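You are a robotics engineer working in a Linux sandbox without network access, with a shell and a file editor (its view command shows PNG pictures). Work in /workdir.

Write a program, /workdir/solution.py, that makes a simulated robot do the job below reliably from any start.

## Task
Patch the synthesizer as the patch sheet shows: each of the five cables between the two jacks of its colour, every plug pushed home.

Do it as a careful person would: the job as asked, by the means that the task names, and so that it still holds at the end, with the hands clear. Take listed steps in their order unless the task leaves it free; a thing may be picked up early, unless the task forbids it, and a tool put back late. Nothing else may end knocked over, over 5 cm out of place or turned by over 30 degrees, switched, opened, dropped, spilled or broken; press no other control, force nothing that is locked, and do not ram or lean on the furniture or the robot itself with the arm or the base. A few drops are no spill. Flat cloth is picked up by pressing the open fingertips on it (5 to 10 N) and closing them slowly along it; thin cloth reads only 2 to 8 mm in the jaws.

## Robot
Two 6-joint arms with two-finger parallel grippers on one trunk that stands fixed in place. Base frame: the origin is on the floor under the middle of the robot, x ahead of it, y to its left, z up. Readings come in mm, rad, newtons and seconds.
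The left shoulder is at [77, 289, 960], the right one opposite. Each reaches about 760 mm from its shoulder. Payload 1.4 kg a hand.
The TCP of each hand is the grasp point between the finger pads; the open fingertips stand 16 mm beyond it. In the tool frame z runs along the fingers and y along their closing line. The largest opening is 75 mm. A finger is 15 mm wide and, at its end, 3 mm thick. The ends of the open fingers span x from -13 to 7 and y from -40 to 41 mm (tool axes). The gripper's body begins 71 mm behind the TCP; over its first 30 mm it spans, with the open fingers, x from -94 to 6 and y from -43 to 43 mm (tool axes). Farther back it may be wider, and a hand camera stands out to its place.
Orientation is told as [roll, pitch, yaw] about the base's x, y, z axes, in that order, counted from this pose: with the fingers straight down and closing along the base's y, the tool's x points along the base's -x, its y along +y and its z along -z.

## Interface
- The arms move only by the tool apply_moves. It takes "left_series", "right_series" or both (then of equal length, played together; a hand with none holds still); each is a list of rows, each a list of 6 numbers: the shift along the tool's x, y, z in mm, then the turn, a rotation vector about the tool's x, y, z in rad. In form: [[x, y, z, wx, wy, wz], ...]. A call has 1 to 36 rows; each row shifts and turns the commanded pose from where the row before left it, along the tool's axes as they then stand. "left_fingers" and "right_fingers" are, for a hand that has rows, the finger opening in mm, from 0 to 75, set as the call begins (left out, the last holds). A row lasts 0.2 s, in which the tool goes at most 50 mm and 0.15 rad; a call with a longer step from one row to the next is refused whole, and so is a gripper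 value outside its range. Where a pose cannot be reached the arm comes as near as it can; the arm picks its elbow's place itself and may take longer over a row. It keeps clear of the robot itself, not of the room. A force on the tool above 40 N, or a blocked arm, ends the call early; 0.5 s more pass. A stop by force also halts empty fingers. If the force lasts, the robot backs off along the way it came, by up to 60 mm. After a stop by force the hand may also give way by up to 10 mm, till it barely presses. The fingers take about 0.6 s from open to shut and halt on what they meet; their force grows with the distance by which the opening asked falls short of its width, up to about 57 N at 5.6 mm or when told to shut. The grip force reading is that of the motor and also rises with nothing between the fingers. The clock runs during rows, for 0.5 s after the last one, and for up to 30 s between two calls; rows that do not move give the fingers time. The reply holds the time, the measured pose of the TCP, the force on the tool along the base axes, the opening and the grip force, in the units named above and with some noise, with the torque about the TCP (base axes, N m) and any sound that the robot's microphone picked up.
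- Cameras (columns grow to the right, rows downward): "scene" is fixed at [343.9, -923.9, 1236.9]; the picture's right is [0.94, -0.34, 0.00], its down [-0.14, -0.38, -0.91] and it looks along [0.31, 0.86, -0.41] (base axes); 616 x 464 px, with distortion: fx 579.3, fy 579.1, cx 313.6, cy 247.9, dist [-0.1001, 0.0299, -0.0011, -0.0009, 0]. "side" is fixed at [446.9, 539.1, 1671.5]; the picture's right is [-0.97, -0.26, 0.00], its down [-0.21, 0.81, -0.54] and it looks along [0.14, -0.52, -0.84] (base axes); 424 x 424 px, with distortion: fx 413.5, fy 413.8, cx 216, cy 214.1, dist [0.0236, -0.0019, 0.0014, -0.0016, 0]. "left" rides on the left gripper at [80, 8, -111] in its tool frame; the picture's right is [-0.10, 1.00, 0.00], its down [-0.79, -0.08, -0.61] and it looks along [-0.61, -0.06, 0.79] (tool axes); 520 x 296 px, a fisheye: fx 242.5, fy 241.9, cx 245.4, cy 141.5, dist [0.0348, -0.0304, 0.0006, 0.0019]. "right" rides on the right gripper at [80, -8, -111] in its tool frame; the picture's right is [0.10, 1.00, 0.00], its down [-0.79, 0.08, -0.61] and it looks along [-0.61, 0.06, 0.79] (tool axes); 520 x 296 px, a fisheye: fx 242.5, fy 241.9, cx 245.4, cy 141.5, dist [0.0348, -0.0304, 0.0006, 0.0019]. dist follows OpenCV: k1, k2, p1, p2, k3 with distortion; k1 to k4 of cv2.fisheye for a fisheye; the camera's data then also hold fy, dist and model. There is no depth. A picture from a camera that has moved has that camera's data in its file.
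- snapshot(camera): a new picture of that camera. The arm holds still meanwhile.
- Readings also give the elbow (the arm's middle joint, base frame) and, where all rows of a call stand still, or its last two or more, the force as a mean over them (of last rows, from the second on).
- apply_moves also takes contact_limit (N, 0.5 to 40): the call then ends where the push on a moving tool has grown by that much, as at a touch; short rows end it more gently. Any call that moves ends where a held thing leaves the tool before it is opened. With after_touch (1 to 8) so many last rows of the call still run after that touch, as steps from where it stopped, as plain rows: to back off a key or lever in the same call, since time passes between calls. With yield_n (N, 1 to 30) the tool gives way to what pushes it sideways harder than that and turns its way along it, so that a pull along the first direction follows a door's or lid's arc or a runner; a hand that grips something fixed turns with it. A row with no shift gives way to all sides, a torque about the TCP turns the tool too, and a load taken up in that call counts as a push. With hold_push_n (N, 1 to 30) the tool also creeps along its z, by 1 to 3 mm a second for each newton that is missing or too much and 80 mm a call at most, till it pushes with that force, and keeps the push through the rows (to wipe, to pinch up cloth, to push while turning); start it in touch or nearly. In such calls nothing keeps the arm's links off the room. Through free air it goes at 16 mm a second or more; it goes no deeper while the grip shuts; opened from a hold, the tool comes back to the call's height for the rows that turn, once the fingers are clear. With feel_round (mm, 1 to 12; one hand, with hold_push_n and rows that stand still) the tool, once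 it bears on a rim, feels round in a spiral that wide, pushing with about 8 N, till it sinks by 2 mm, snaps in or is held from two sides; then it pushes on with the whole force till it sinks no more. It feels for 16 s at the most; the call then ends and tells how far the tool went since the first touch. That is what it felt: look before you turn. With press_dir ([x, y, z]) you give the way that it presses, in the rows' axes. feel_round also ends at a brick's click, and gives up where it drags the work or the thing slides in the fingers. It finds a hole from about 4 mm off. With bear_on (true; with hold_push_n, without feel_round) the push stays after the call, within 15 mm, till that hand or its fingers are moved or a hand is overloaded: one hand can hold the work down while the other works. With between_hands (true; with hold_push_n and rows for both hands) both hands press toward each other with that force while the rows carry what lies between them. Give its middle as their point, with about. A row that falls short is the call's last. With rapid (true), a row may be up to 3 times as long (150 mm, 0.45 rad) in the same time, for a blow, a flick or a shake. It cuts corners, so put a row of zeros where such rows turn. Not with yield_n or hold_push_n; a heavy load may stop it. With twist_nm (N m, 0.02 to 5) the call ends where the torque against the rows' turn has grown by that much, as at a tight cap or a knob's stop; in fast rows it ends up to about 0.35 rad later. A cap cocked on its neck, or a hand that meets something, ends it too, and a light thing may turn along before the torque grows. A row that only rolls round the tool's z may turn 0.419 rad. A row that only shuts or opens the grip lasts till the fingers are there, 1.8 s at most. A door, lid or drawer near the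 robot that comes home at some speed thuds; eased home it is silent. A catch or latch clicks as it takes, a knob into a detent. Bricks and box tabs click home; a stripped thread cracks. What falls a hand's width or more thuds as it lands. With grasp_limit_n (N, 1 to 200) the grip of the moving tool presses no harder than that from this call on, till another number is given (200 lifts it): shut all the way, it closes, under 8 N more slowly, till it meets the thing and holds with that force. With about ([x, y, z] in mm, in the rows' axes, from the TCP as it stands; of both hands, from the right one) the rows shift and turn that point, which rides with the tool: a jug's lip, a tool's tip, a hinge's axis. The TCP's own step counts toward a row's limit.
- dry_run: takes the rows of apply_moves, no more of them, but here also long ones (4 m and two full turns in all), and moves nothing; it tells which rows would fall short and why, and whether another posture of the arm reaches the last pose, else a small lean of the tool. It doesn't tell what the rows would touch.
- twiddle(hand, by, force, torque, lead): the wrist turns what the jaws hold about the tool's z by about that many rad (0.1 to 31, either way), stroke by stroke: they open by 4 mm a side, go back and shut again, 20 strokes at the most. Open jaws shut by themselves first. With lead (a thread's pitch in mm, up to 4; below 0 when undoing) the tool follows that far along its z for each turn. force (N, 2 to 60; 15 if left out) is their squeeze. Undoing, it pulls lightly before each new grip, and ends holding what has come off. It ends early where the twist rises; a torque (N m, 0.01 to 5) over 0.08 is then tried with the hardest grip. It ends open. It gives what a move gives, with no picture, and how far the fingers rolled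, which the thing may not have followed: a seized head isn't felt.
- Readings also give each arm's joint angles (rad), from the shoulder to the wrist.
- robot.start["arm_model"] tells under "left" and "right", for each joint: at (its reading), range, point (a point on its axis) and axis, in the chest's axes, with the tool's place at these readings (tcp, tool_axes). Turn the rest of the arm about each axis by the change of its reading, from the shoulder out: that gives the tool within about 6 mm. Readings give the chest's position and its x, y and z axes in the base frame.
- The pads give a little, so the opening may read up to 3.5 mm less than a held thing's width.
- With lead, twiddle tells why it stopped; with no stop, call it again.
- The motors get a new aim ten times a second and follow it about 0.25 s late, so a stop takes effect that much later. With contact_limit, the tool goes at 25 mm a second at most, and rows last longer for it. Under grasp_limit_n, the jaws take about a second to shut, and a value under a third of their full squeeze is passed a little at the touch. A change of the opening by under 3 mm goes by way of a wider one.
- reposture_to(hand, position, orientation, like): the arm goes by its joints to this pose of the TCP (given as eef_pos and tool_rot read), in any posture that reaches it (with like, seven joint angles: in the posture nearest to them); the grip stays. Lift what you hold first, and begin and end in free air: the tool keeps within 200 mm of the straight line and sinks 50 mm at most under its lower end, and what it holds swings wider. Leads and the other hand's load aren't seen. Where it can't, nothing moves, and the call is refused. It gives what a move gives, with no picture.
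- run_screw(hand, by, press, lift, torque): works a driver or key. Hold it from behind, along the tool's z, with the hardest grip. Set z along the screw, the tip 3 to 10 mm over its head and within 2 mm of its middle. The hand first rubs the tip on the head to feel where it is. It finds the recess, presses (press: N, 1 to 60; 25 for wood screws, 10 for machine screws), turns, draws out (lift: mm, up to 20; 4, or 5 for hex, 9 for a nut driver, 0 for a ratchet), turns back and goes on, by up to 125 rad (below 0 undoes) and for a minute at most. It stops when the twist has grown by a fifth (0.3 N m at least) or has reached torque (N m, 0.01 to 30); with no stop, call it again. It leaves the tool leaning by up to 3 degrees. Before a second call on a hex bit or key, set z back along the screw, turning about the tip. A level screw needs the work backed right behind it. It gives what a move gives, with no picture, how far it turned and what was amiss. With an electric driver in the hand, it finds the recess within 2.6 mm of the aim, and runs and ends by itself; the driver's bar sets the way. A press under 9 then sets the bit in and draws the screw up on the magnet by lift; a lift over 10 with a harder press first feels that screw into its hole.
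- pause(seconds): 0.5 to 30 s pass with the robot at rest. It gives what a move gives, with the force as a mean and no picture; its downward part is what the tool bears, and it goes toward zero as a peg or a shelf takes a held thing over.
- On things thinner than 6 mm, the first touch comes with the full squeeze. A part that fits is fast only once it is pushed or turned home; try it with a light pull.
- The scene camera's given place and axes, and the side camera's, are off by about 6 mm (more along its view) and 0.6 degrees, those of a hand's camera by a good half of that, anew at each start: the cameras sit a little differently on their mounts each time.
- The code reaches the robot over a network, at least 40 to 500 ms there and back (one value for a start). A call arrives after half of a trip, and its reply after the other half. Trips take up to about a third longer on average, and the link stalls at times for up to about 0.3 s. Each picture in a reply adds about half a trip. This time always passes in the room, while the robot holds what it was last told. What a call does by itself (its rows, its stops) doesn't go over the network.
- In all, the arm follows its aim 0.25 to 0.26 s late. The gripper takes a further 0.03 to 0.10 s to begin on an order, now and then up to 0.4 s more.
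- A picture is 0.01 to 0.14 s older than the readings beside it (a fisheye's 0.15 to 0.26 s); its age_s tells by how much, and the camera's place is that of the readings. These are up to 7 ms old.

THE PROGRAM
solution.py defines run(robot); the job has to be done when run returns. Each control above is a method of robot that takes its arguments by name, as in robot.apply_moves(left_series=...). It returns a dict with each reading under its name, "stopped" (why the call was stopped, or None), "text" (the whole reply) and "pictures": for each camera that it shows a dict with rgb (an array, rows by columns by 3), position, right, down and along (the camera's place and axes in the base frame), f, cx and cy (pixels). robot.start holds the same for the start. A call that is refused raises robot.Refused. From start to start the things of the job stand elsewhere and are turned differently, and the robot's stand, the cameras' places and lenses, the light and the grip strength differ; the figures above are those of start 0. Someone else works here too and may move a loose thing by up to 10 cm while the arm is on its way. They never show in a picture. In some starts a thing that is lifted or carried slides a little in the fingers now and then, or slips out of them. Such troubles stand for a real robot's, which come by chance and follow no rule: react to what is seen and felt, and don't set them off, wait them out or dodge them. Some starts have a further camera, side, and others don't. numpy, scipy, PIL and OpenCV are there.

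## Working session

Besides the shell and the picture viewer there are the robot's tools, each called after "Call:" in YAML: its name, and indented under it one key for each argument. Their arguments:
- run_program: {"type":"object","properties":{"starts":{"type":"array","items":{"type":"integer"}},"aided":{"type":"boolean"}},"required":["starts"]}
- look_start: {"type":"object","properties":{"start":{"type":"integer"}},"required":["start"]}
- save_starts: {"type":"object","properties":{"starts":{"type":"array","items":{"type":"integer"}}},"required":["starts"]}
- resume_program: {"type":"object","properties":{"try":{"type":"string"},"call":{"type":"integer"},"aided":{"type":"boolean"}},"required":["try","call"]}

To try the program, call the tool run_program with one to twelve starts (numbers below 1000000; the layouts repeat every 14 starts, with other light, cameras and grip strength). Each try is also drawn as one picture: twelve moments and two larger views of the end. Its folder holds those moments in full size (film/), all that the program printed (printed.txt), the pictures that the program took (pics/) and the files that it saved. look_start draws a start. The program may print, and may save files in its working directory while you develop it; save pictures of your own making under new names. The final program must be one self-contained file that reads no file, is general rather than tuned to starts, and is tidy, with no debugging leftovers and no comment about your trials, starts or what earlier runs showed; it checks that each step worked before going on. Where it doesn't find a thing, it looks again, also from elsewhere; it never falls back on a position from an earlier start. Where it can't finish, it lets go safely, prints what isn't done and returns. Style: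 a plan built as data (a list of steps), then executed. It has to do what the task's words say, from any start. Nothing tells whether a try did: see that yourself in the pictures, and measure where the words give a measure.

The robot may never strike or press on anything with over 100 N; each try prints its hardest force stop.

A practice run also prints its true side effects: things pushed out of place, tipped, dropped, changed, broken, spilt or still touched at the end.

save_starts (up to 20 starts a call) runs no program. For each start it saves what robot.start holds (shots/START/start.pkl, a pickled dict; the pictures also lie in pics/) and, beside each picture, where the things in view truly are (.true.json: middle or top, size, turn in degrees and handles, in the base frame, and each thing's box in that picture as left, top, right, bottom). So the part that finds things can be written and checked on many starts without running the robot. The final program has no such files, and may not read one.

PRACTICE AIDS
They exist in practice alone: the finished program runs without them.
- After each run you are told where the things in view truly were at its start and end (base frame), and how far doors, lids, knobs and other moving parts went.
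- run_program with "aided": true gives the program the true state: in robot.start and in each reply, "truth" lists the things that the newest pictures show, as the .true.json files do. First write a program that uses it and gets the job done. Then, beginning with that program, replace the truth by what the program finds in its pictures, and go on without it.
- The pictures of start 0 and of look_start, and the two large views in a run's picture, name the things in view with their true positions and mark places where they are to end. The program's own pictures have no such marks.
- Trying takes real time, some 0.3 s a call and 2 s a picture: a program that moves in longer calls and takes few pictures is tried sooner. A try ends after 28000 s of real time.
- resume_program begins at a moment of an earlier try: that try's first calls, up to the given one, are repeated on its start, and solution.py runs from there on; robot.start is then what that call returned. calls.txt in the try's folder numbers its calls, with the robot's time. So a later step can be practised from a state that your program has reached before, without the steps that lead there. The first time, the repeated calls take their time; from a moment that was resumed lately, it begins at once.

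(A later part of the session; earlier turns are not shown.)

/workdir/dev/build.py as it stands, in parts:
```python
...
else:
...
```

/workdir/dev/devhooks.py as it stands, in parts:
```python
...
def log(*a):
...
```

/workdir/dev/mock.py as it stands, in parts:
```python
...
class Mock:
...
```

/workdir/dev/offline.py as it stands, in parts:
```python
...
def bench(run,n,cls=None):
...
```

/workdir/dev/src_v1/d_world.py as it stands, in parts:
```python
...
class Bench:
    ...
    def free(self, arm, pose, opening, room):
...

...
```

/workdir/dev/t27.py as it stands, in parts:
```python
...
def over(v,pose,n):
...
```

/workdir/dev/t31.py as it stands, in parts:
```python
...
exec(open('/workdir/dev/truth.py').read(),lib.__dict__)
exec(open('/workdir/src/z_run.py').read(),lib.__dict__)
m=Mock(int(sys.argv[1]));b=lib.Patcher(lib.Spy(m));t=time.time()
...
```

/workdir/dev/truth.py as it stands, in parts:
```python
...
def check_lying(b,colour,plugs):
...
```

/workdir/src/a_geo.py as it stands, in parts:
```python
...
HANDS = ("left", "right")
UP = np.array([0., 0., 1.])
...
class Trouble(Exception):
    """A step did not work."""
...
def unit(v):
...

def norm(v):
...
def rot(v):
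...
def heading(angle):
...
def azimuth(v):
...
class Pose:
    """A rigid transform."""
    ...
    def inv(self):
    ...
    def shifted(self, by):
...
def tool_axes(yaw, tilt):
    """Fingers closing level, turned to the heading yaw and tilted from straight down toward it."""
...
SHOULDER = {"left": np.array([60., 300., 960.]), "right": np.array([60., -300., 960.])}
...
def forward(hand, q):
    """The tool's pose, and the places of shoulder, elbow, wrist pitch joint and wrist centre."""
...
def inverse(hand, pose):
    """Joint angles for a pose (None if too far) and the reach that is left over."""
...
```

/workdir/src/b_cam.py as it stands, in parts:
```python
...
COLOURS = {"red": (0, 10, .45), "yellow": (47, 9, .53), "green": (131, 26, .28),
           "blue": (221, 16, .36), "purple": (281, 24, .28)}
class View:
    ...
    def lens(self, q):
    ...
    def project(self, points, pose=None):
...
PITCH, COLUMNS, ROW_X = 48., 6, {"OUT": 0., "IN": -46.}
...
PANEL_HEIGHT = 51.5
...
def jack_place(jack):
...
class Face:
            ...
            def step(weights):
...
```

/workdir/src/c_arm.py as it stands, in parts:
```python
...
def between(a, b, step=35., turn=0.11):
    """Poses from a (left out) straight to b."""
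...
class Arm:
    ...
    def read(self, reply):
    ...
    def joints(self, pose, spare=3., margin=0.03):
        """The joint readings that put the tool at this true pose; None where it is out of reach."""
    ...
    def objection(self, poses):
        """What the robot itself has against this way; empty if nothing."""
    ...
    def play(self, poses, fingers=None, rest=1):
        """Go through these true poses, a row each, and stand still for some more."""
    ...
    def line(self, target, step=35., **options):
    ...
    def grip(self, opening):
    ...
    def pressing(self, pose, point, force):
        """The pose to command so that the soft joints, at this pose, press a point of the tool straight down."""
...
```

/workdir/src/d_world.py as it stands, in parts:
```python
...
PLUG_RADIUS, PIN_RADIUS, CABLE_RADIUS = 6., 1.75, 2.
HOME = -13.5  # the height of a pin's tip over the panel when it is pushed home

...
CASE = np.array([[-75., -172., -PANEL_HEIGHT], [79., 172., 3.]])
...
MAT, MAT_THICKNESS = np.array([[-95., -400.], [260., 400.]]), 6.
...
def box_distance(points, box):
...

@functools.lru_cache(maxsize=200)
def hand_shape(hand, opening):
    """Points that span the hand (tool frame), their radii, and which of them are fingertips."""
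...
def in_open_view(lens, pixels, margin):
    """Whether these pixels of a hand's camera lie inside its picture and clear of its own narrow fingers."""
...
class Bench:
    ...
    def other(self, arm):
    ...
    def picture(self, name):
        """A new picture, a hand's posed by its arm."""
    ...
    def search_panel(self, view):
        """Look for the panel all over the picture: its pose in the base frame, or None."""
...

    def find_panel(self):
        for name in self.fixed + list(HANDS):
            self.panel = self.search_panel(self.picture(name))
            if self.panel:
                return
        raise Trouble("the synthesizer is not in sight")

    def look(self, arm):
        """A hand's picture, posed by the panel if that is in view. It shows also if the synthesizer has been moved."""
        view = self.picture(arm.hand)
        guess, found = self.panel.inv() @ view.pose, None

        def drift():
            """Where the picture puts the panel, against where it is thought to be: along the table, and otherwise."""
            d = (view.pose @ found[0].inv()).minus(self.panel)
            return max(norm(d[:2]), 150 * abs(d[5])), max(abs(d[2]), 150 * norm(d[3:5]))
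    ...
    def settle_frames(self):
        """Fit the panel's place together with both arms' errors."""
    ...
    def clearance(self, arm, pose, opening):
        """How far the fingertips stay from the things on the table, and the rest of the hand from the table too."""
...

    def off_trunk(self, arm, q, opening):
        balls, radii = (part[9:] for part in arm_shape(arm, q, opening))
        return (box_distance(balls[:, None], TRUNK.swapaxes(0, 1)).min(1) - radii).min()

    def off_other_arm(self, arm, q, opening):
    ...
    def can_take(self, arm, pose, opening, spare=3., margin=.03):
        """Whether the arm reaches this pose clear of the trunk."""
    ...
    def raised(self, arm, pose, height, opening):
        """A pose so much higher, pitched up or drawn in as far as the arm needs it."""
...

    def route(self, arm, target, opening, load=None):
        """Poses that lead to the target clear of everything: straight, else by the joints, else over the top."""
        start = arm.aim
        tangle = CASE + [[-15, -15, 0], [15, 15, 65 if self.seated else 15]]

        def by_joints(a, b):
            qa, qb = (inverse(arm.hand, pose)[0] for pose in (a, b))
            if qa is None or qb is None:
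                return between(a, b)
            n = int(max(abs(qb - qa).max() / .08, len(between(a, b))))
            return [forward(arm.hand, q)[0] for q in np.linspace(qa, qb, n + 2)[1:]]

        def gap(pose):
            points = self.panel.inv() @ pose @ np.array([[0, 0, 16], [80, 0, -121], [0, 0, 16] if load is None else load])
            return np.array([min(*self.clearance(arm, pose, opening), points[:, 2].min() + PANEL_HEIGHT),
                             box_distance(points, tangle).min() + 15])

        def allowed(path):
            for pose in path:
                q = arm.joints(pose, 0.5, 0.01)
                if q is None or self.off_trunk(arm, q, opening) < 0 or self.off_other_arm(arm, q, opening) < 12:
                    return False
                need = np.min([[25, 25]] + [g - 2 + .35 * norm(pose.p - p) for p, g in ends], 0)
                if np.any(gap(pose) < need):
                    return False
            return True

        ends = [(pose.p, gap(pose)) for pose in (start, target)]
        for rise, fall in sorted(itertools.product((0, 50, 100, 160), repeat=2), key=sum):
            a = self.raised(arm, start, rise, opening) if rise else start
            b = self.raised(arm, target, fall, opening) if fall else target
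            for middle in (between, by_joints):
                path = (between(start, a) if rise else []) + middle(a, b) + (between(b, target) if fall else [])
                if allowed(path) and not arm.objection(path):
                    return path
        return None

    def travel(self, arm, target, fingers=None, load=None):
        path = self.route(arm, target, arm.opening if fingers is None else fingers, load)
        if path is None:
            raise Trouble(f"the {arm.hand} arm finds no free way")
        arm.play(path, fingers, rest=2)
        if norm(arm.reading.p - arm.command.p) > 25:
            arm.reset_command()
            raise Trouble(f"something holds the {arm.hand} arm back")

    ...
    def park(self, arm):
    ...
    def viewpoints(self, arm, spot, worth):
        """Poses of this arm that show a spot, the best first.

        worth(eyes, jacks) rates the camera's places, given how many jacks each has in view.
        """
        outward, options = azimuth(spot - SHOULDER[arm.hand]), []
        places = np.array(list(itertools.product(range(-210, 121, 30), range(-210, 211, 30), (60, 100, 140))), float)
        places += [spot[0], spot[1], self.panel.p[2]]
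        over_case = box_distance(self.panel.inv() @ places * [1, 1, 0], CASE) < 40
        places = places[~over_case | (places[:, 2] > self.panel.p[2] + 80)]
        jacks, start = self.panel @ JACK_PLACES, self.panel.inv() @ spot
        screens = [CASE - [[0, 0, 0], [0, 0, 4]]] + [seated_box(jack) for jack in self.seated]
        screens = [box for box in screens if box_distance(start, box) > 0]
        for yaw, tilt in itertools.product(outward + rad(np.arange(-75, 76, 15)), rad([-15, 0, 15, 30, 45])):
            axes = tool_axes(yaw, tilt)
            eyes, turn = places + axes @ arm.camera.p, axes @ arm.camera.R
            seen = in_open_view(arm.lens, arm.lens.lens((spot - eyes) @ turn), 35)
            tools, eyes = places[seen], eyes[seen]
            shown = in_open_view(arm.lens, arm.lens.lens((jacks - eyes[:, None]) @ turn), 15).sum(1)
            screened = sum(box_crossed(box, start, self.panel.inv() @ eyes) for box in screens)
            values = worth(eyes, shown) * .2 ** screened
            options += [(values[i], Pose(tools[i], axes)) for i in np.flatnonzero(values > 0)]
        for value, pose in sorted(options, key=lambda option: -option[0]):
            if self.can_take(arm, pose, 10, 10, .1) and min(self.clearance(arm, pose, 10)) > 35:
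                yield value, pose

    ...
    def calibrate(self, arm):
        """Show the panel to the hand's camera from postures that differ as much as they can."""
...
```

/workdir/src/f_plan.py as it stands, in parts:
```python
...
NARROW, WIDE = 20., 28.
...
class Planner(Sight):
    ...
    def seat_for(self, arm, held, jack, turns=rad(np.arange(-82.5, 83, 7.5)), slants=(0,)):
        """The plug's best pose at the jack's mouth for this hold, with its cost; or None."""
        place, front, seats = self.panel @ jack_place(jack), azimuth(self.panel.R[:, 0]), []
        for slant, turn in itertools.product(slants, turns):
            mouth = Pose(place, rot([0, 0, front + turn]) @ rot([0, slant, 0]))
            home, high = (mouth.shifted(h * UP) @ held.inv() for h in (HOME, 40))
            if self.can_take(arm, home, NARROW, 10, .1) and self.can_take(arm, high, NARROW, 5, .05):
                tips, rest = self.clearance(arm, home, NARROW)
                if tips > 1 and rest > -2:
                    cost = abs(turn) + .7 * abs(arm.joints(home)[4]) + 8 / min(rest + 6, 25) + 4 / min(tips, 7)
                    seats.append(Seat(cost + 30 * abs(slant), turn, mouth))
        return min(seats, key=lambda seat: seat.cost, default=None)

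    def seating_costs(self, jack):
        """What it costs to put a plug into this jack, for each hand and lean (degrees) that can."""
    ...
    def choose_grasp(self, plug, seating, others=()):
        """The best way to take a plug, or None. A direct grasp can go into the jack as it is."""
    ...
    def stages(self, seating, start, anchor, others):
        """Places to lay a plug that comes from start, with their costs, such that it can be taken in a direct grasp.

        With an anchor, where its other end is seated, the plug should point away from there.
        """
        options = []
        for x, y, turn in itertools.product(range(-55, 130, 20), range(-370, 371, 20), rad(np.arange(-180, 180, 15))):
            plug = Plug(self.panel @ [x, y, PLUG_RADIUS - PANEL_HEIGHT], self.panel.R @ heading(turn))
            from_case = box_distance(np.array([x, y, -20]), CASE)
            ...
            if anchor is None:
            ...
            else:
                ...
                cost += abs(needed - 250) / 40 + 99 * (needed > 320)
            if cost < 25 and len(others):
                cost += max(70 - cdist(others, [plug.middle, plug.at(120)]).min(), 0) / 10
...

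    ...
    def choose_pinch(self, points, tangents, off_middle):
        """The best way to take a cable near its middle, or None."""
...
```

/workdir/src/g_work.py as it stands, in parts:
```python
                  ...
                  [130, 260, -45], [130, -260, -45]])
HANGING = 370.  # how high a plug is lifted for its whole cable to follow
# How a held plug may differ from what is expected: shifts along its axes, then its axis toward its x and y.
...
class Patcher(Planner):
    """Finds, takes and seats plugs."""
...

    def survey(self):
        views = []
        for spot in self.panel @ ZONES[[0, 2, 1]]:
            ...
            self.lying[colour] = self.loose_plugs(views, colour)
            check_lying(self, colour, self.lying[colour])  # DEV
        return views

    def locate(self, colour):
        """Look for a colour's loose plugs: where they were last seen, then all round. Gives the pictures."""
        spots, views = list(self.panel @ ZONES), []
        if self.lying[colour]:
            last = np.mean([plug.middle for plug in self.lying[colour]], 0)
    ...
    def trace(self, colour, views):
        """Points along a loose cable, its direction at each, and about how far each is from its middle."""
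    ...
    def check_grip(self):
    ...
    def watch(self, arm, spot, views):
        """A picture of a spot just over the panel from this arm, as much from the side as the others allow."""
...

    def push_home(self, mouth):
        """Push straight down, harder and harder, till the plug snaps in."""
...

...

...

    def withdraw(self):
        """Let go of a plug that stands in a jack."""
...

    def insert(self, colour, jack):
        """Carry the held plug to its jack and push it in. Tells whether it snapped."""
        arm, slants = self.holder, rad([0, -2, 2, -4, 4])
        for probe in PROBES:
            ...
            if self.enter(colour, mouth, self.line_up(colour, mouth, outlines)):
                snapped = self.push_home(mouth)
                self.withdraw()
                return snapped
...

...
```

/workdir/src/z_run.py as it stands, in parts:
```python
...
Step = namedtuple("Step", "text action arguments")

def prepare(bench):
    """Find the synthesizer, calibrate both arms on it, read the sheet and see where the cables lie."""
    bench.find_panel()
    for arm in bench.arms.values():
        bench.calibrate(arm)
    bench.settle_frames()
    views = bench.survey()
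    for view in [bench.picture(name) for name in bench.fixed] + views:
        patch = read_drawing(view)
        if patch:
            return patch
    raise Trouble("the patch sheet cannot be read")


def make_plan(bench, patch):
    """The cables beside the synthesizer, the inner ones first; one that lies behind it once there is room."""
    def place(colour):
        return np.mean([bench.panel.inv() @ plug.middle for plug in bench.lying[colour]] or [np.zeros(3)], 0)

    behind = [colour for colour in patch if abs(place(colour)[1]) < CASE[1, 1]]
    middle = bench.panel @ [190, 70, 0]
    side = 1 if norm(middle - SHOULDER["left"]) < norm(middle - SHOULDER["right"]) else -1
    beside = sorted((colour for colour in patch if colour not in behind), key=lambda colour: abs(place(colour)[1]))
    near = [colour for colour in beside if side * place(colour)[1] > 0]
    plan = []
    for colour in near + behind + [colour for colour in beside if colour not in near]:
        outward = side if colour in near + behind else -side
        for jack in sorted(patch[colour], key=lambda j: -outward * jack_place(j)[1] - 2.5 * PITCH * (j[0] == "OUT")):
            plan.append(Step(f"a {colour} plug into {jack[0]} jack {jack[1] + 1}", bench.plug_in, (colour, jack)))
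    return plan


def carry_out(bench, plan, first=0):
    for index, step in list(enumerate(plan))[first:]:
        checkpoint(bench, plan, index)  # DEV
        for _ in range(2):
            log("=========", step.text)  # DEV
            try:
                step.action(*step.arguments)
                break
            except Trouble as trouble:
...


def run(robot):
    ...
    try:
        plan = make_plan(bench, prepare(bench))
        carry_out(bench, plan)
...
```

View /workdir/dev/m.png

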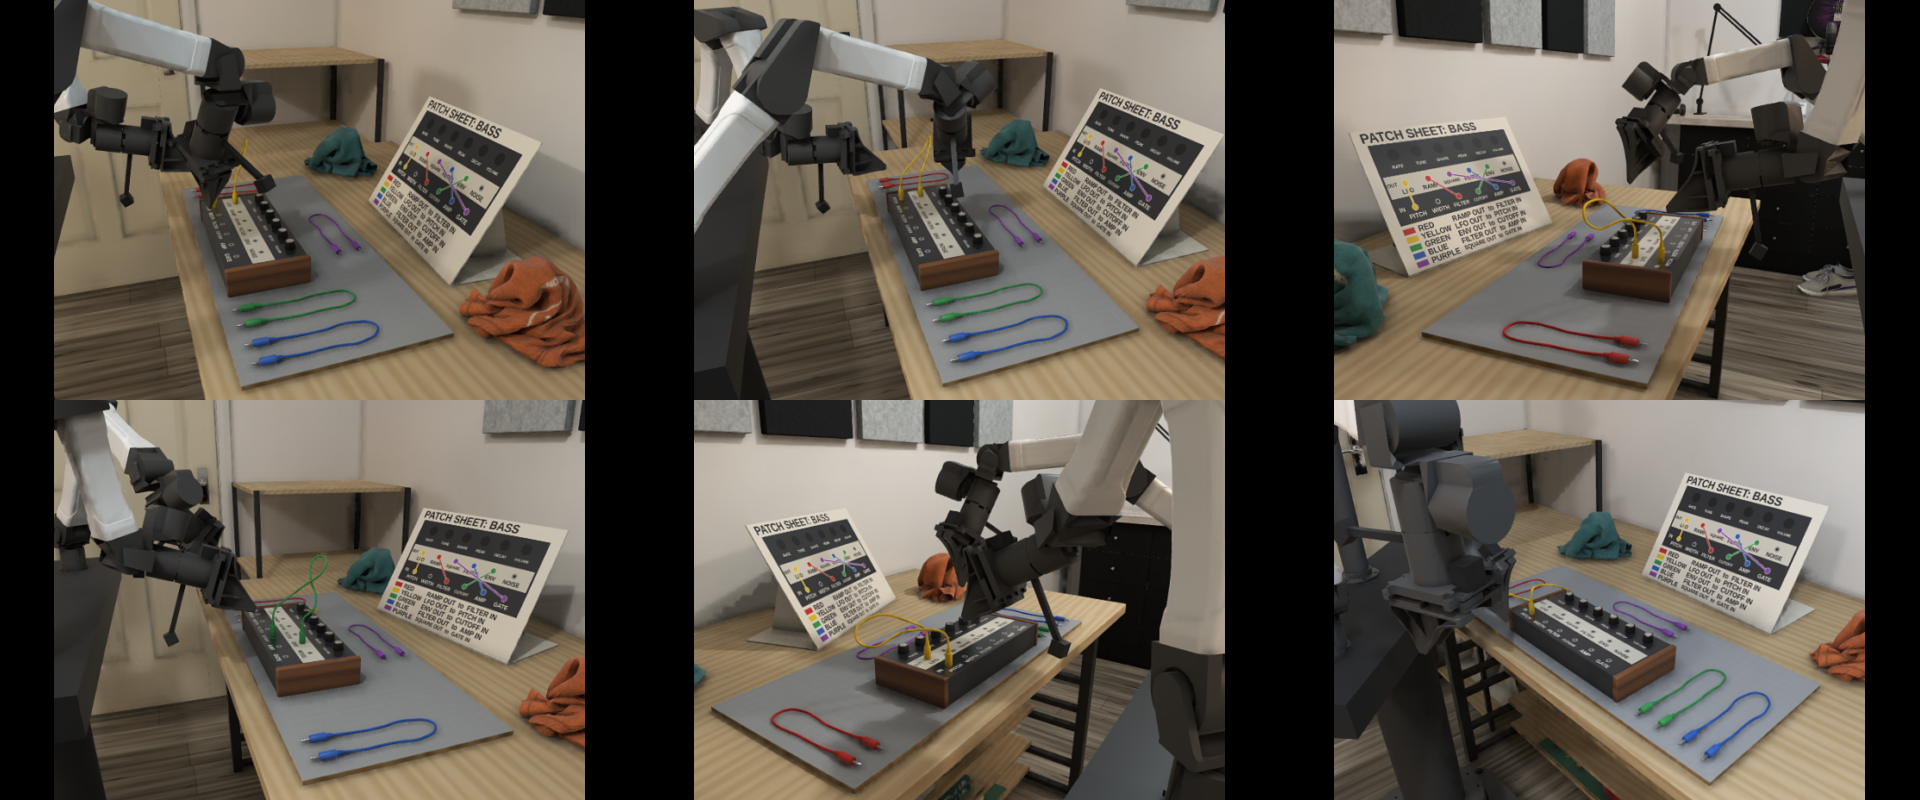

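```bash
cd /workdir; cat > dev/ed.py <<'E'
W='/workdir/src/'
def sub(f,a,b):
    s=open(W+f).read(); assert s.count(a)==1,(f,s.count(a),a); open(W+f,'w').write(s.replace(a,b))
def swap(f,start,end,new):
    s=open(W+f).read(); i=s.index(start); j=s.index(end,i+1) if end else len(s); open(W+f,'w').write(s[:i]+new+s[j:])
E
cd dev; python3 - <<'E'
from ed import *
sub('d_world.py','''@functools.lru_cache(maxsize=200)''','''def loop_box(jack):
    """The room that the cable of a seated plug takes."""
    return jack_place(jack) + np.array([[-25., -35., -200.], [100., 35., 165.]])


@functools.lru_cache(maxsize=200)''')
sub('d_world.py','''    def off_trunk(self''','''    def off_loops(self, arm, pose, opening):
        """How far the hand stays from the cables that stand up from the panel."""
        points, radii, _ = hand_shape(arm.hand, round(opening))
        local = self.panel.inv() @ pose @ points
        return min([(box_distance(local, loop_box(jack)) - radii).min() for jack in self.seated], default=99.)

    def off_trunk(self''')
swap('d_world.py','    def route(self','    def travel(self','''    def route(self, arm, target, opening, load=None):
        """Poses that lead to the target clear of everything: straight, by the joints, over the top or round the front."""
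        start = arm.aim

        def by_joints(a, b):
            qa, qb = (inverse(arm.hand, pose)[0] for pose in (a, b))
            if qa is None or qb is None:
                return between(a, b)
            n = int(max(abs(qb - qa).max() / .08, len(between(a, b))))
            return [forward(arm.hand, q)[0] for q in np.linspace(qa, qb, n + 2)[1:]]

        def gaps(pose):
            points = self.panel.inv() @ pose @ np.array([[0, 0, 16], [0, 0, 16] if load is None else load])
            over_plugs = box_distance(points, CASE + [[0, 0, 0], [0, 0, 45 if self.seated else 15]]).min()
            return np.array([min(*self.clearance(arm, pose, opening), points[:, 2].min() + PANEL_HEIGHT),
                             over_plugs + 10, self.off_loops(arm, pose, opening) + 15])

        def brushing(path):
            """How much too near the path comes to the standing cables; None if it is not free."""
            worst = 0.
            for pose in path[len(path) // 2:] + path[:len(path) // 2]:
                q = arm.joints(pose, 0.5, 0.01)
                if q is None or self.off_trunk(arm, q, opening) < 0 or self.off_other_arm(arm, q, opening) < 12:
                    return None
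                short = np.min([[25] * 3] + [g - 2 + .35 * norm(pose.p - p) for p, g in ends], 0) - gaps(pose)
                if short[:2].max() > 0:
                    return None
                worst = max(worst, short[2])
            return worst

        def via(pose, rise, front):
            return self.raised(arm, pose.shifted(-front * self.panel.R[:, 0]), rise, opening) if rise else pose

        ends, found = [(pose.p, gaps(pose)) for pose in (start, target)], []
        detours = [(0, 0), (50, 0), (100, 0), (160, 0)] + [(15, 45), (15, 90), (70, 110), (220, 0)] * bool(self.seated)
        firsts, lasts = ([(norm(d), via(pose, *d)) for d in detours] for pose in (start, target))
        for (length, a), (more, b) in sorted(itertools.product(firsts, lasts), key=lambda pair: pair[0][0] + pair[1][0]):
            for middle in (between, by_joints):
                path = (between(start, a) if length else []) + middle(a, b) + (between(b, target) if more else [])
                worst = brushing(path)
                if worst == 0 and not arm.objection(path):
                    return path
                if worst:
                    found.append((worst + (length + more) / 20, path))
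        found = [path for _, path in sorted(found, key=lambda f: f[0])[:8]]
        log("brushing route", len(found))  # DEV
        return next((path for path in found if not arm.objection(path)), None)

''')
sub('d_world.py','''            if self.can_take(arm, pose, 10, 10, .1) and min(self.clearance(arm, pose, 10)) > 35:
''','''            if (self.off_loops(arm, pose, 10) > 15 and self.can_take(arm, pose, 10, 10, .1)
                    and min(self.clearance(arm, pose, 10)) > 35):
''')
sub('d_world.py','''range(-210, 121, 30), range(-210, 211, 30), (60, 100, 140))''','''range(-210, 121, 30), range(-210, 211, 30), (60, 100, 140, 190))''')
# seating
sub('f_plan.py','''            home, high = (mouth.shifted(h * UP) @ held.inv() for h in (HOME, 40))
            if self.can_take(arm, home, NARROW, 10, .1) and self.can_take(arm, high, NARROW, 5, .05):
                tips, rest = self.clearance(arm, home, NARROW)
                if tips > 1 and rest > -2:
                    cost = abs(turn) + .7 * abs(arm.joints(home)[4]) + 8 / min(rest + 6, 25) + 4 / min(tips, 7)
''','''            home, entered, high = (mouth.shifted(h * UP) @ held.inv() for h in (HOME, ENTERED, 40))
            if self.can_take(arm, home, NARROW, 10, .1) and self.can_take(arm, high, NARROW, 5, .05):
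                tips, rest = self.clearance(arm, home, NARROW)[0], self.clearance(arm, entered, NARROW)[1]
                if tips > 1 and rest > 1:
                    cost = abs(turn) + .7 * abs(arm.joints(home)[4]) + 8 / min(rest + 4, 25) + 4 / min(tips, 7)
''')
sub('d_world.py','''HOME = -13.5  # the height of a pin's tip over the panel when it is pushed home''','''HOME, ENTERED = -13.5, -8.  # the heights of a pin's tip over the panel: pushed home, and just standing by itself''')
sub('f_plan.py','''            if cost < 25 and len(others):''','''            far_end = np.array([x, y]) + heading(turn)[:2] * (190 if anchor is None else 30)
            cost += 99 * (box_distance(far_end, MAT) > -12 or box_distance(far_end, CASE[:, :2]) < 20)
            if cost < 25 and len(others):''')
swap('g_work.py','    def push_home(self','    def withdraw(self','''    def grip_steeper(self, mouth):
        """Take a new hold of the plug that stands in the jack if the hand's camera would else meet the table."""
        arm = self.holder
        if self.clearance(arm, mouth.shifted(HOME * UP) @ self.held.inv(), NARROW)[1] > 7:
            return mouth
        upright = Pose(mouth.p, rot([0, 0, azimuth(mouth.R[:, 0])]))
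        plug = Pose(arm.pose @ self.held.p, upright.R)
        for held in (in_hand(rad(lean)) for lean in (65, 70, 75)):
            if all(self.can_take(arm, plug.shifted(h * UP) @ held.inv(), NARROW, 5, .08) for h in (0, HOME - ENTERED)):
                arm.line(arm.pose, rest=2)
                arm.grip(16)
                arm.line(plug @ held.inv(), step=4, rest=2)
                arm.line((plug @ held.inv()).shifted(.7 * (plug.p - arm.pose @ held.p)), rest=2)
                arm.grip(0)
                self.held = held
                log("regrip", arm.pose @ held.p - plug.p)  # DEV
                self.check_grip()
                return upright
        return mouth

    def push_home(self, mouth):
        """Push straight down, harder and harder, till the plug snaps in."""
        arm, held = self.holder, self.held
        entered = arm.pose @ held.p

        def at(height):
            return Pose([*entered[:2], mouth.p[2] + height], mouth.R) @ held.inv()

        arm.heard = ""
        for force in range(5, 27, 3):
            depth = max((arm.pose @ held.p - mouth.p)[2] - 1.5, HOME - 3)
            arm.line(arm.pressing(at(depth), held.p, force), rest=3)
            log("push", force, "tip", arm.pose @ held.p - mouth.p, arm.force, arm.heard)  # DEV
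            if "snap" in arm.heard or (force > 13 and depth > -7) or norm(arm.force) > min(force + 10, 27):
                break
        arm.line(at(max((arm.pose @ held.p - mouth.p)[2], HOME)), rest=2)
        return "snap" in arm.heard

''')
sub('g_work.py','snapped = self.push_home(mouth)\n                self.withdraw()','snapped = self.push_home(self.grip_steeper(mouth))\n                self.withdraw()')
sub('g_work.py','rad([0, -2, 2, -4, 4])','rad([0, -2, 2, -4, 4, -6, 6])')
sub('g_work.py','''    def survey(self):
''','''    def sheet_views(self):
        """Pictures in which the patch sheet may show: from the fixed cameras, then from the hands."""
        for arm in self.arms.values():
            self.park(arm)
        yield from map(self.picture, self.fixed)
        for y, arm in itertools.product((0, 100, -100, 200, -200), self.arms.values()):
            poses = [self.panel @ Pose([x, y, z], tool_axes(rad(yaw), rad(tilt))) for x, z, yaw, tilt in itertools.product(
                (40, -40, -120), (130, 200), range(-60, 61, 10), (45, 60, 75))]
            poses = [pose for pose in poses if self.can_take(arm, pose, 12, 10, .1) and min(self.clearance(arm, pose, 12)) > 40]
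            poses.sort(key=lambda pose: -in_open_view(arm.lens, arm.lens.project(self.panel @ SHEET, pose @ arm.camera), 8).sum())
            self.park(self.other(arm))
            path = poses and self.route(arm, poses[0], 12)
            if path:
                arm.play(path, rest=2)
                yield self.picture(arm.hand)

    def read_sheet(self, views):
        """The two jacks of each colour."""
        patch = next(filter(None, map(read_drawing, itertools.chain(views, self.sheet_views()))), None)
        if patch is None:
            raise Trouble("the patch sheet cannot be read")
        return patch

    def survey(self):
''')
sub('g_work.py','''HANGING = 370.''','''# Where a sheet that stands behind the mat has its drawing.
SHEET = np.array([[400 + z / 2, y, z] for y in range(-240, 241, 60) for z in (20, 100, 180)])
HANGING = 370.''')
swap('z_run.py','def prepare','def carry_out','''def prepare(bench):
    """Find the synthesizer, calibrate both arms on it, see where the cables lie and read the sheet."""
    first_views = [bench.picture(name) for name in bench.fixed]
    bench.find_panel(first_views)
    for arm in bench.arms.values():
        bench.calibrate(arm)
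    bench.settle_frames()
    views = bench.survey()
    return bench.read_sheet(first_views + views), views


def first_side(bench, places, behind, views):
    """The side (left is 1) to clear first: one much nearer its arm, or else that of the arm for the cable behind."""
    reach = {side: min((norm(bench.panel @ place - SHOULDER[hand]) for place in places if side * place[1] > 0), default=999)
             for side, hand in zip((1, -1), HANDS)}
    if abs(reach[1] - reach[-1]) > 90 or not behind:
        return min(reach, key=reach.get)
    touch = bench.choose_pinch(*bench.trace(behind[0], views))
    for plug in bench.lying[behind[0]]:
        touch = touch or bench.choose_grasp(plug, {})
    return -1 if touch and touch.arm.hand == "right" else 1


def make_plan(bench, patch, views):
    """The cables beside the synthesizer, the inner ones first; one that lies behind it once there is room."""
    places = {colour: np.mean([bench.panel.inv() @ plug.middle for plug in bench.lying[colour]], 0)
              for colour in patch if bench.lying[colour]}
    behind = [colour for colour, place in places.items() if abs(place[1]) < CASE[1, 1]]
    beside = sorted((colour for colour in places if colour not in behind), key=lambda colour: abs(places[colour][1]))
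    side = first_side(bench, [places[colour] for colour in beside], behind, views)
    first = [colour for colour in beside if side * places[colour][1] > 0] + behind
    plan = []
    for colour in dict.fromkeys(first + beside + list(patch)):
        outward = side if colour in first else -side
        for jack in sorted(patch[colour], key=lambda j: -outward * jack_place(j)[1] - 2.5 * PITCH * (j[0] == "OUT")):
            plan.append(Step(f"a {colour} plug into {jack[0]} jack {jack[1] + 1}", bench.plug_in, (colour, jack)))
    log("PLAN", [step.text for step in plan])  # DEV
    return plan


''')
sub('z_run.py','make_plan(bench, prepare(bench))','make_plan(bench, *prepare(bench))')
swap('d_world.py','    def find_panel','    def look(','''    def find_panel(self, views):
        for view in itertools.chain(views, map(self.picture, HANDS)):
            self.panel = self.search_panel(view)
            if self.panel:
                return
        raise Trouble("the synthesizer is not in sight")

''')
sub('g_work.py','''            check_lying(self, colour, self.lying[colour])  # DEV
        return views
''','''            check_lying(self, colour, self.lying[colour])  # DEV
        for colour in COLOURS:
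            if not self.lying[colour]:
                with contextlib.suppress(Trouble):
                    self.locate(colour)
        return views
''')
E
cat > t33.py <<'E'
from mock import *
import lib
lib.log=lambda *a: None if str(a[0]).startswith(('  ','[pic')) else print('     ',*a)
for st in map(int,sys.argv[1:]):
    m=Mock(st);b=Patcher(m);b.panel=m.panel.shifted(1.5*UP);P=b.panel;b.calibrated=True
    b.look=lambda arm:(lambda v:v)(b.picture(arm.hand))
    for a in b.arms.values(): a.grip(0);b.park(a)
    order=[('OUT',0),('IN',0),('OUT',1),('IN',2),('OUT',2),('IN',5),('OUT',4),('IN',3),('OUT',3),('IN',4)]
    if st in(8,11): order=[('OUT',4),('IN',3),('OUT',3),('IN',4),('OUT',2),('IN',5),('OUT',0),('IN',0),('OUT',1),('IN',2)]
    for j in order:
        t=time.time();s=b.seating_costs(j)
        if not s: print(j,'none');b.seated[j]='red';continue
        print(st,j,{h:[f'{l}:{c:.1f}' for (hh,l),c in s.items() if hh==h and l in(50,60,70,80)] for h in HANDS})
        for h in HANDS:
            if (h,75) not in s: continue
            arm=b.arms[h];b.holder=arm;b.held=in_hand(rad(78));seat=b.seat_for(arm,b.held,j)
            if not seat: b.holder=None;continue
            b.park(b.other(arm));over=seat.mouth.shifted(16*UP)@b.held.inv()
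            try:
                b.travel(arm,over.shifted(24*UP),load=b.held.p);arm.line(over);vs=[]
                for k in range(2):
                    v=b.watch(b.other(arm),seat.mouth.p+32*UP,vs);vs+=[v] if v else []
                w=[unit(v.pose.p-seat.mouth.p-32*UP) for v in vs]
                print('    ',h,f'turn {np.degrees(seat.turn):.0f}',[(np.round(P.inv()@v.pose.p).astype(int).tolist(),round(norm(v.pose.p-seat.mouth.p)),round(abs(x@arm.pose.R[:,1]),2)) for v,x in zip(vs,w)],len(w)>1 and round(np.degrees(np.arccos(w[0]@w[1]))),round(time.time()-t))
            except Trouble as e: print('    ',h,e)
            b.holder=None
            for a in (b.other(arm),arm):
                try:b.park(a)
                except Trouble as e: print('   park',e)
        b.seated[j]='red'
E
timeout 550 python3 t33.py 2 > /tmp/a.txt 2>&1 & timeout 550 python3 t33.py 8 > /tmp/b.txt 2>&1; wait; cat /tmp/a.txt /tmp/b.txt | cut -c1-200
```

```text
2 ('OUT', 0) {'left': ['50:1.5', '60:1.3', '70:1.7', '80:2.3'], 'right': ['50:1.7', '60:1.4', '70:1.8', '80:2.5']}
     left turn 0 [([-70, -154, 147], 318, np.float64(0.9)), ([-195, -23, 122], 271, np.float64(0.55))] 37 2
     right turn 0 [([23, 267, 122], 193, np.float64(0.85)), ([-161, 306, 122], 274, np.float64(0.71))] 46 3
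2 ('IN', 0) {'left': ['50:1.6', '60:1.3', '70:1.7', '80:2.4'], 'right': ['50:1.7', '60:1.4', '70:1.8', '80:2.5']}
     left turn 0 [([-193, -68, 122], 268, np.float64(0.74)), ([13, -181, 156], 344, np.float64(0.91))] 45 2
     right turn 0 [([-61, 308, 116], 222, np.float64(0.91)), ([-208, -29, 122], 252, np.float64(0.63))] 112 4
2 ('OUT', 1) {'left': ['50:1.6', '60:1.4', '70:1.9', '80:2.4'], 'right': ['50:1.6', '60:1.4', '70:1.8', '80:2.4']}
      brushing route 8
     left turn 0 [([44, -183, 122], 286, np.float64(0.93)), ([-154, -132, 122], 283, np.float64(0.75))] 44 4
      brushing route 8
     right turn 7 [([-81, 299, 122], 270, np.float64(0.92)), ([-255, 203, 122], 311, np.float64(0.54))] 41 10
2 ('IN', 2) {'left': ['50:1.7', '60:1.4', '70:1.8', '80:2.5'], 'right': ['50:1.6', '60:1.3', '70:1.8', '80:2.4']}
     left turn 0 [([-39, -191, 122], 247, np.float64(0.92)), ([-211, -142, 122], 264, np.float64(0.66))] 43 2
     right turn 0 [([-75, 265, 122], 271, np.float64(0.93)), ([-241, 167, 122], 271, np.float64(0.55))] 44 4
2 ('OUT', 2) {'left': ['50:1.6', '60:1.6', '70:2.6', '80:3.2'], 'right': ['50:1.6', '60:1.6', '70:2.5', '80:3.1']}
      brushing route 8
     left turn 0 [([-29, -188, 122], 246, np.float64(0.91)), ([-195, -136, 122], 280, np.float64(0.6))] 40 5
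      brushing route 8
     right turn 0 [([-65, 268, 122], 280, np.float64(0.91)), ([-285, 220, 162], 381, np.float64(0.53))] 38 11
2 ('IN', 5) {'left': ['50:1.8', '60:1.5', '70:1.9', '80:2.6'], 'right': ['50:1.5', '60:1.1', '70:1.5', '80:2.7']}
     left turn 0 [([-41, -274, 122], 196, np.float64(0.86)), ([-230, 115, 162], 340, np.float64(0.72))] 116 3
     right turn -7 [([-124, 158, 146], 323, np.float64(0.85)), ([-290, 106, 156], 368, np.float64(0.54))] 29 6
2 ('OUT', 4) {'left': ['50:1.7', '60:1.5', '70:1.9', '80:2.5'], 'right': ['50:1.5', '60:1.2', '70:1.7', '80:2.2']}
      brushing route 8
     left turn -7 [([42, -272, 122], 238, np.float64(0.86)), ([-153, -244, 116], 258, np.float64(0.78))] 49 5
      brushing route 8
      brushing route 8
     right turn 0 [([-93, 198, 146], 321, np.float64(0.88)), ([-251, 76, 122], 316, np.float64(0.48))] 38 14
      brushing route 8
2 ('IN', 3) {'left': ['50:1.7', '60:1.4', '70:1.9', '80:2.5'], 'right': ['50:1.6', '60:1.3', '70:1.7', '80:2.4']}
     left turn 0 [([-96, -274, 122], 282, np.float64(0.92)), ([-241, -179, 122], 278, np.float64(0.58))] 38 3
      brushing route 8
     right turn 0 [([-80, 246, 146], 309, np.float64(0.91)), ([-241, 128, 122], 276, np.float64(0.58))] 42 8
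      brushing route 8
2 ('OUT', 3) {'left': ['50:1.7', '60:1.7', '70:2.6', '80:3.2'], 'right': ['50:1.5', '60:1.5', '70:2.5', '80:3.1']}
      brushing route 8
     left turn 0 [([-6, -269, 122], 274, np.float64(0.94)), ([-245, -234, 156], 359, np.float64(0.61))] 45 6
      brushing route 8
      brushing route 8
     right turn 0 [([-91, 206, 156], 293, np.float64(0.83)), ([-252, 126, 122], 317, np.float64(0.49))] 36 15
      brushing route 8
2 ('IN', 4) {'left': ['50:1.7', '60:1.5', '70:1.9', '80:2.6'], 'right': ['50:1.5', '60:1.2', '70:1.6', '80:2.5']}
     left turn 0 [([-138, -248, 116], 230, np.float64(0.82)), ([31, -321, 122], 288, np.float64(0.9))] 42 2
      brushing route 8
     right turn 0 [([-105, 195, 146], 310, np.float64(0.9)), ([-269, 83, 122], 297, np.float64(0.54))] 40 8
      brushing route 8
8 ('OUT', 4) {'left': ['50:1.3', '60:1.0', '70:1.4', '80:2.8'], 'right': ['50:2.0', '60:1.7', '70:2.4', '80:3.1']}
     left turn -15 [([-43, -256, 122], 225, np.float64(0.9)), ([100, -197, 116], 198, np.float64(0.52))] 46 2
     right turn 15 [([-173, 79, 122], 260, np.float64(0.77)), ([-12, 144, 122], 248, np.float64(0.9))] 42 4
8 ('IN', 3) {'left': ['50:1.4', '60:1.1', '70:1.5', '80:3.0'], 'right': ['50:2.2', '60:2.0', '70:2.5', '80:3.2']}
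     left turn -15 [([-132, -203, 122], 233, np.float64(0.9)), ([59, -235, 122], 265, np.float64(0.7))] 48 2
     right turn 22 [([-159, 133, 122], 228, np.float64(0.88)), ([-35, -259, 156], 282, np.float64(0.83))] 118 4
8 ('OUT', 3) {'left': ['50:1.4', '60:1.4', '70:2.3', '80:4.4'], 'right': ['50:2.2', '60:2.9', '70:4.0', '80:5.0']}
      brushing route 8
     left turn 45 [([175, -152, 116], 246, np.float64(0.92)), ([19, -273, 122], 278, np.float64(0.71))] 46 5
      brushing route 8
      brushing route 8
     right turn 45 [([-169, 105, 122], 245, np.float64(0.91)), ([20, -292, 156], 310, np.float64(0.69))] 113 12
      brushing route 8
8 ('IN', 4) {'left': ['50:1.4', '60:1.0', '70:1.4', '80:3.1'], 'right': ['50:2.1', '60:1.9', '70:2.5', '80:4.0']}
     left turn -22 [([-113, -240, 122], 218, np.float64(0.9)), ([46, -268, 116], 246, np.float64(0.63))] 43 2
      brushing route 8
     right turn 22 [([-177, 76, 122], 232, np.float64(0.86)), ([-81, 164, 122], 268, np.float64(0.91))] 31 7
8 ('OUT', 2) {'left': ['50:1.5', '60:1.2', '70:1.8', '80:2.5'], 'right': ['50:2.3', '60:2.2', '70:2.8', '80:3.8']}
     left turn 0 [([-16, -207, 156], 279, np.float64(0.88)), ([189, -129, 122], 272, np.float64(0.59))] 50 3
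      brushing route 8
     right turn 22 [([-55, 200, 122], 221, np.float64(0.9)), ([-197, 126, 122], 253, np.float64(0.71))] 41 6
      brushing route 8
8 ('IN', 5) {'left': ['50:1.3', '60:0.9', '70:1.3', '80:3.3'], 'right': ['50:2.0', '60:1.9', '70:2.5']}
     left turn -38 [([-142, -276, 116], 217, np.float64(0.9)), ([14, -298, 122], 224, np.float64(0.5))] 45 2
8 ('OUT', 0) {'left': ['50:1.6', '60:1.3', '70:1.7', '80:2.4'], 'right': ['60:3.2', '70:2.8', '80:3.8']}
     left turn 0 [([-124, -173, 156], 354, np.float64(0.86)), ([187, -161, 162], 374, np.float64(0.78))] 52 3
      brushing route 8
     right turn 45 [([-138, 265, 116], 231, np.float64(0.92)), ([-323, 109, 156], 358, np.float64(0.64))] 45 7
      brushing route 8
8 ('IN', 0) {'left': ['50:1.6', '60:1.4', '70:1.8', '80:2.5'], 'right': ['60:2.4', '70:2.7', '80:3.4']}
     left turn 0 [([-115, -168, 147], 330, np.float64(0.91)), ([192, -116, 162], 372, np.float64(0.66))] 54 4
      brushing route 8
     right turn 45 [([-144, 258, 116], 205, np.float64(0.88)), ([-281, 150, 122], 267, np.float64(0.74))] 44 8
      brushing route 8
8 ('OUT', 1) {'left': ['50:1.5', '60:1.3', '70:1.7', '80:2.3'], 'right': ['50:2.5', '60:2.2', '70:2.7', '80:3.3']}
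      brushing route 8
     left turn 22 [([173, -184, 156], 346, np.float64(0.91)), ([-98, -277, 162], 397, np.float64(0.74))] 46 6
      brushing route 8
      brushing route 8
     right turn 30 [([-123, 251, 122], 249, np.float64(0.92)), ([-251, 108, 122], 281, np.float64(0.58))] 44 14
      brushing route 8
8 ('IN', 2) {'left': ['50:1.5', '60:1.2', '70:1.6', '80:2.8'], 'right': ['50:2.4', '60:2.1', '70:2.6', '80:3.3']}
     left turn -7 [([-79, -223, 116], 275, np.float64(0.95)), ([158, -210, 156], 348, np.float64(0.61))] 46 4
      brushing route 8
     right turn 30 [([-241, 156, 122], 265, np.float64(0.84)), ([-165, 252, 162], 304, np.float64(0.89))] 26 10
      brushing route 8
```

```bash
cd /workdir/dev; python3 build.py dev
```

```text
(no output)
```

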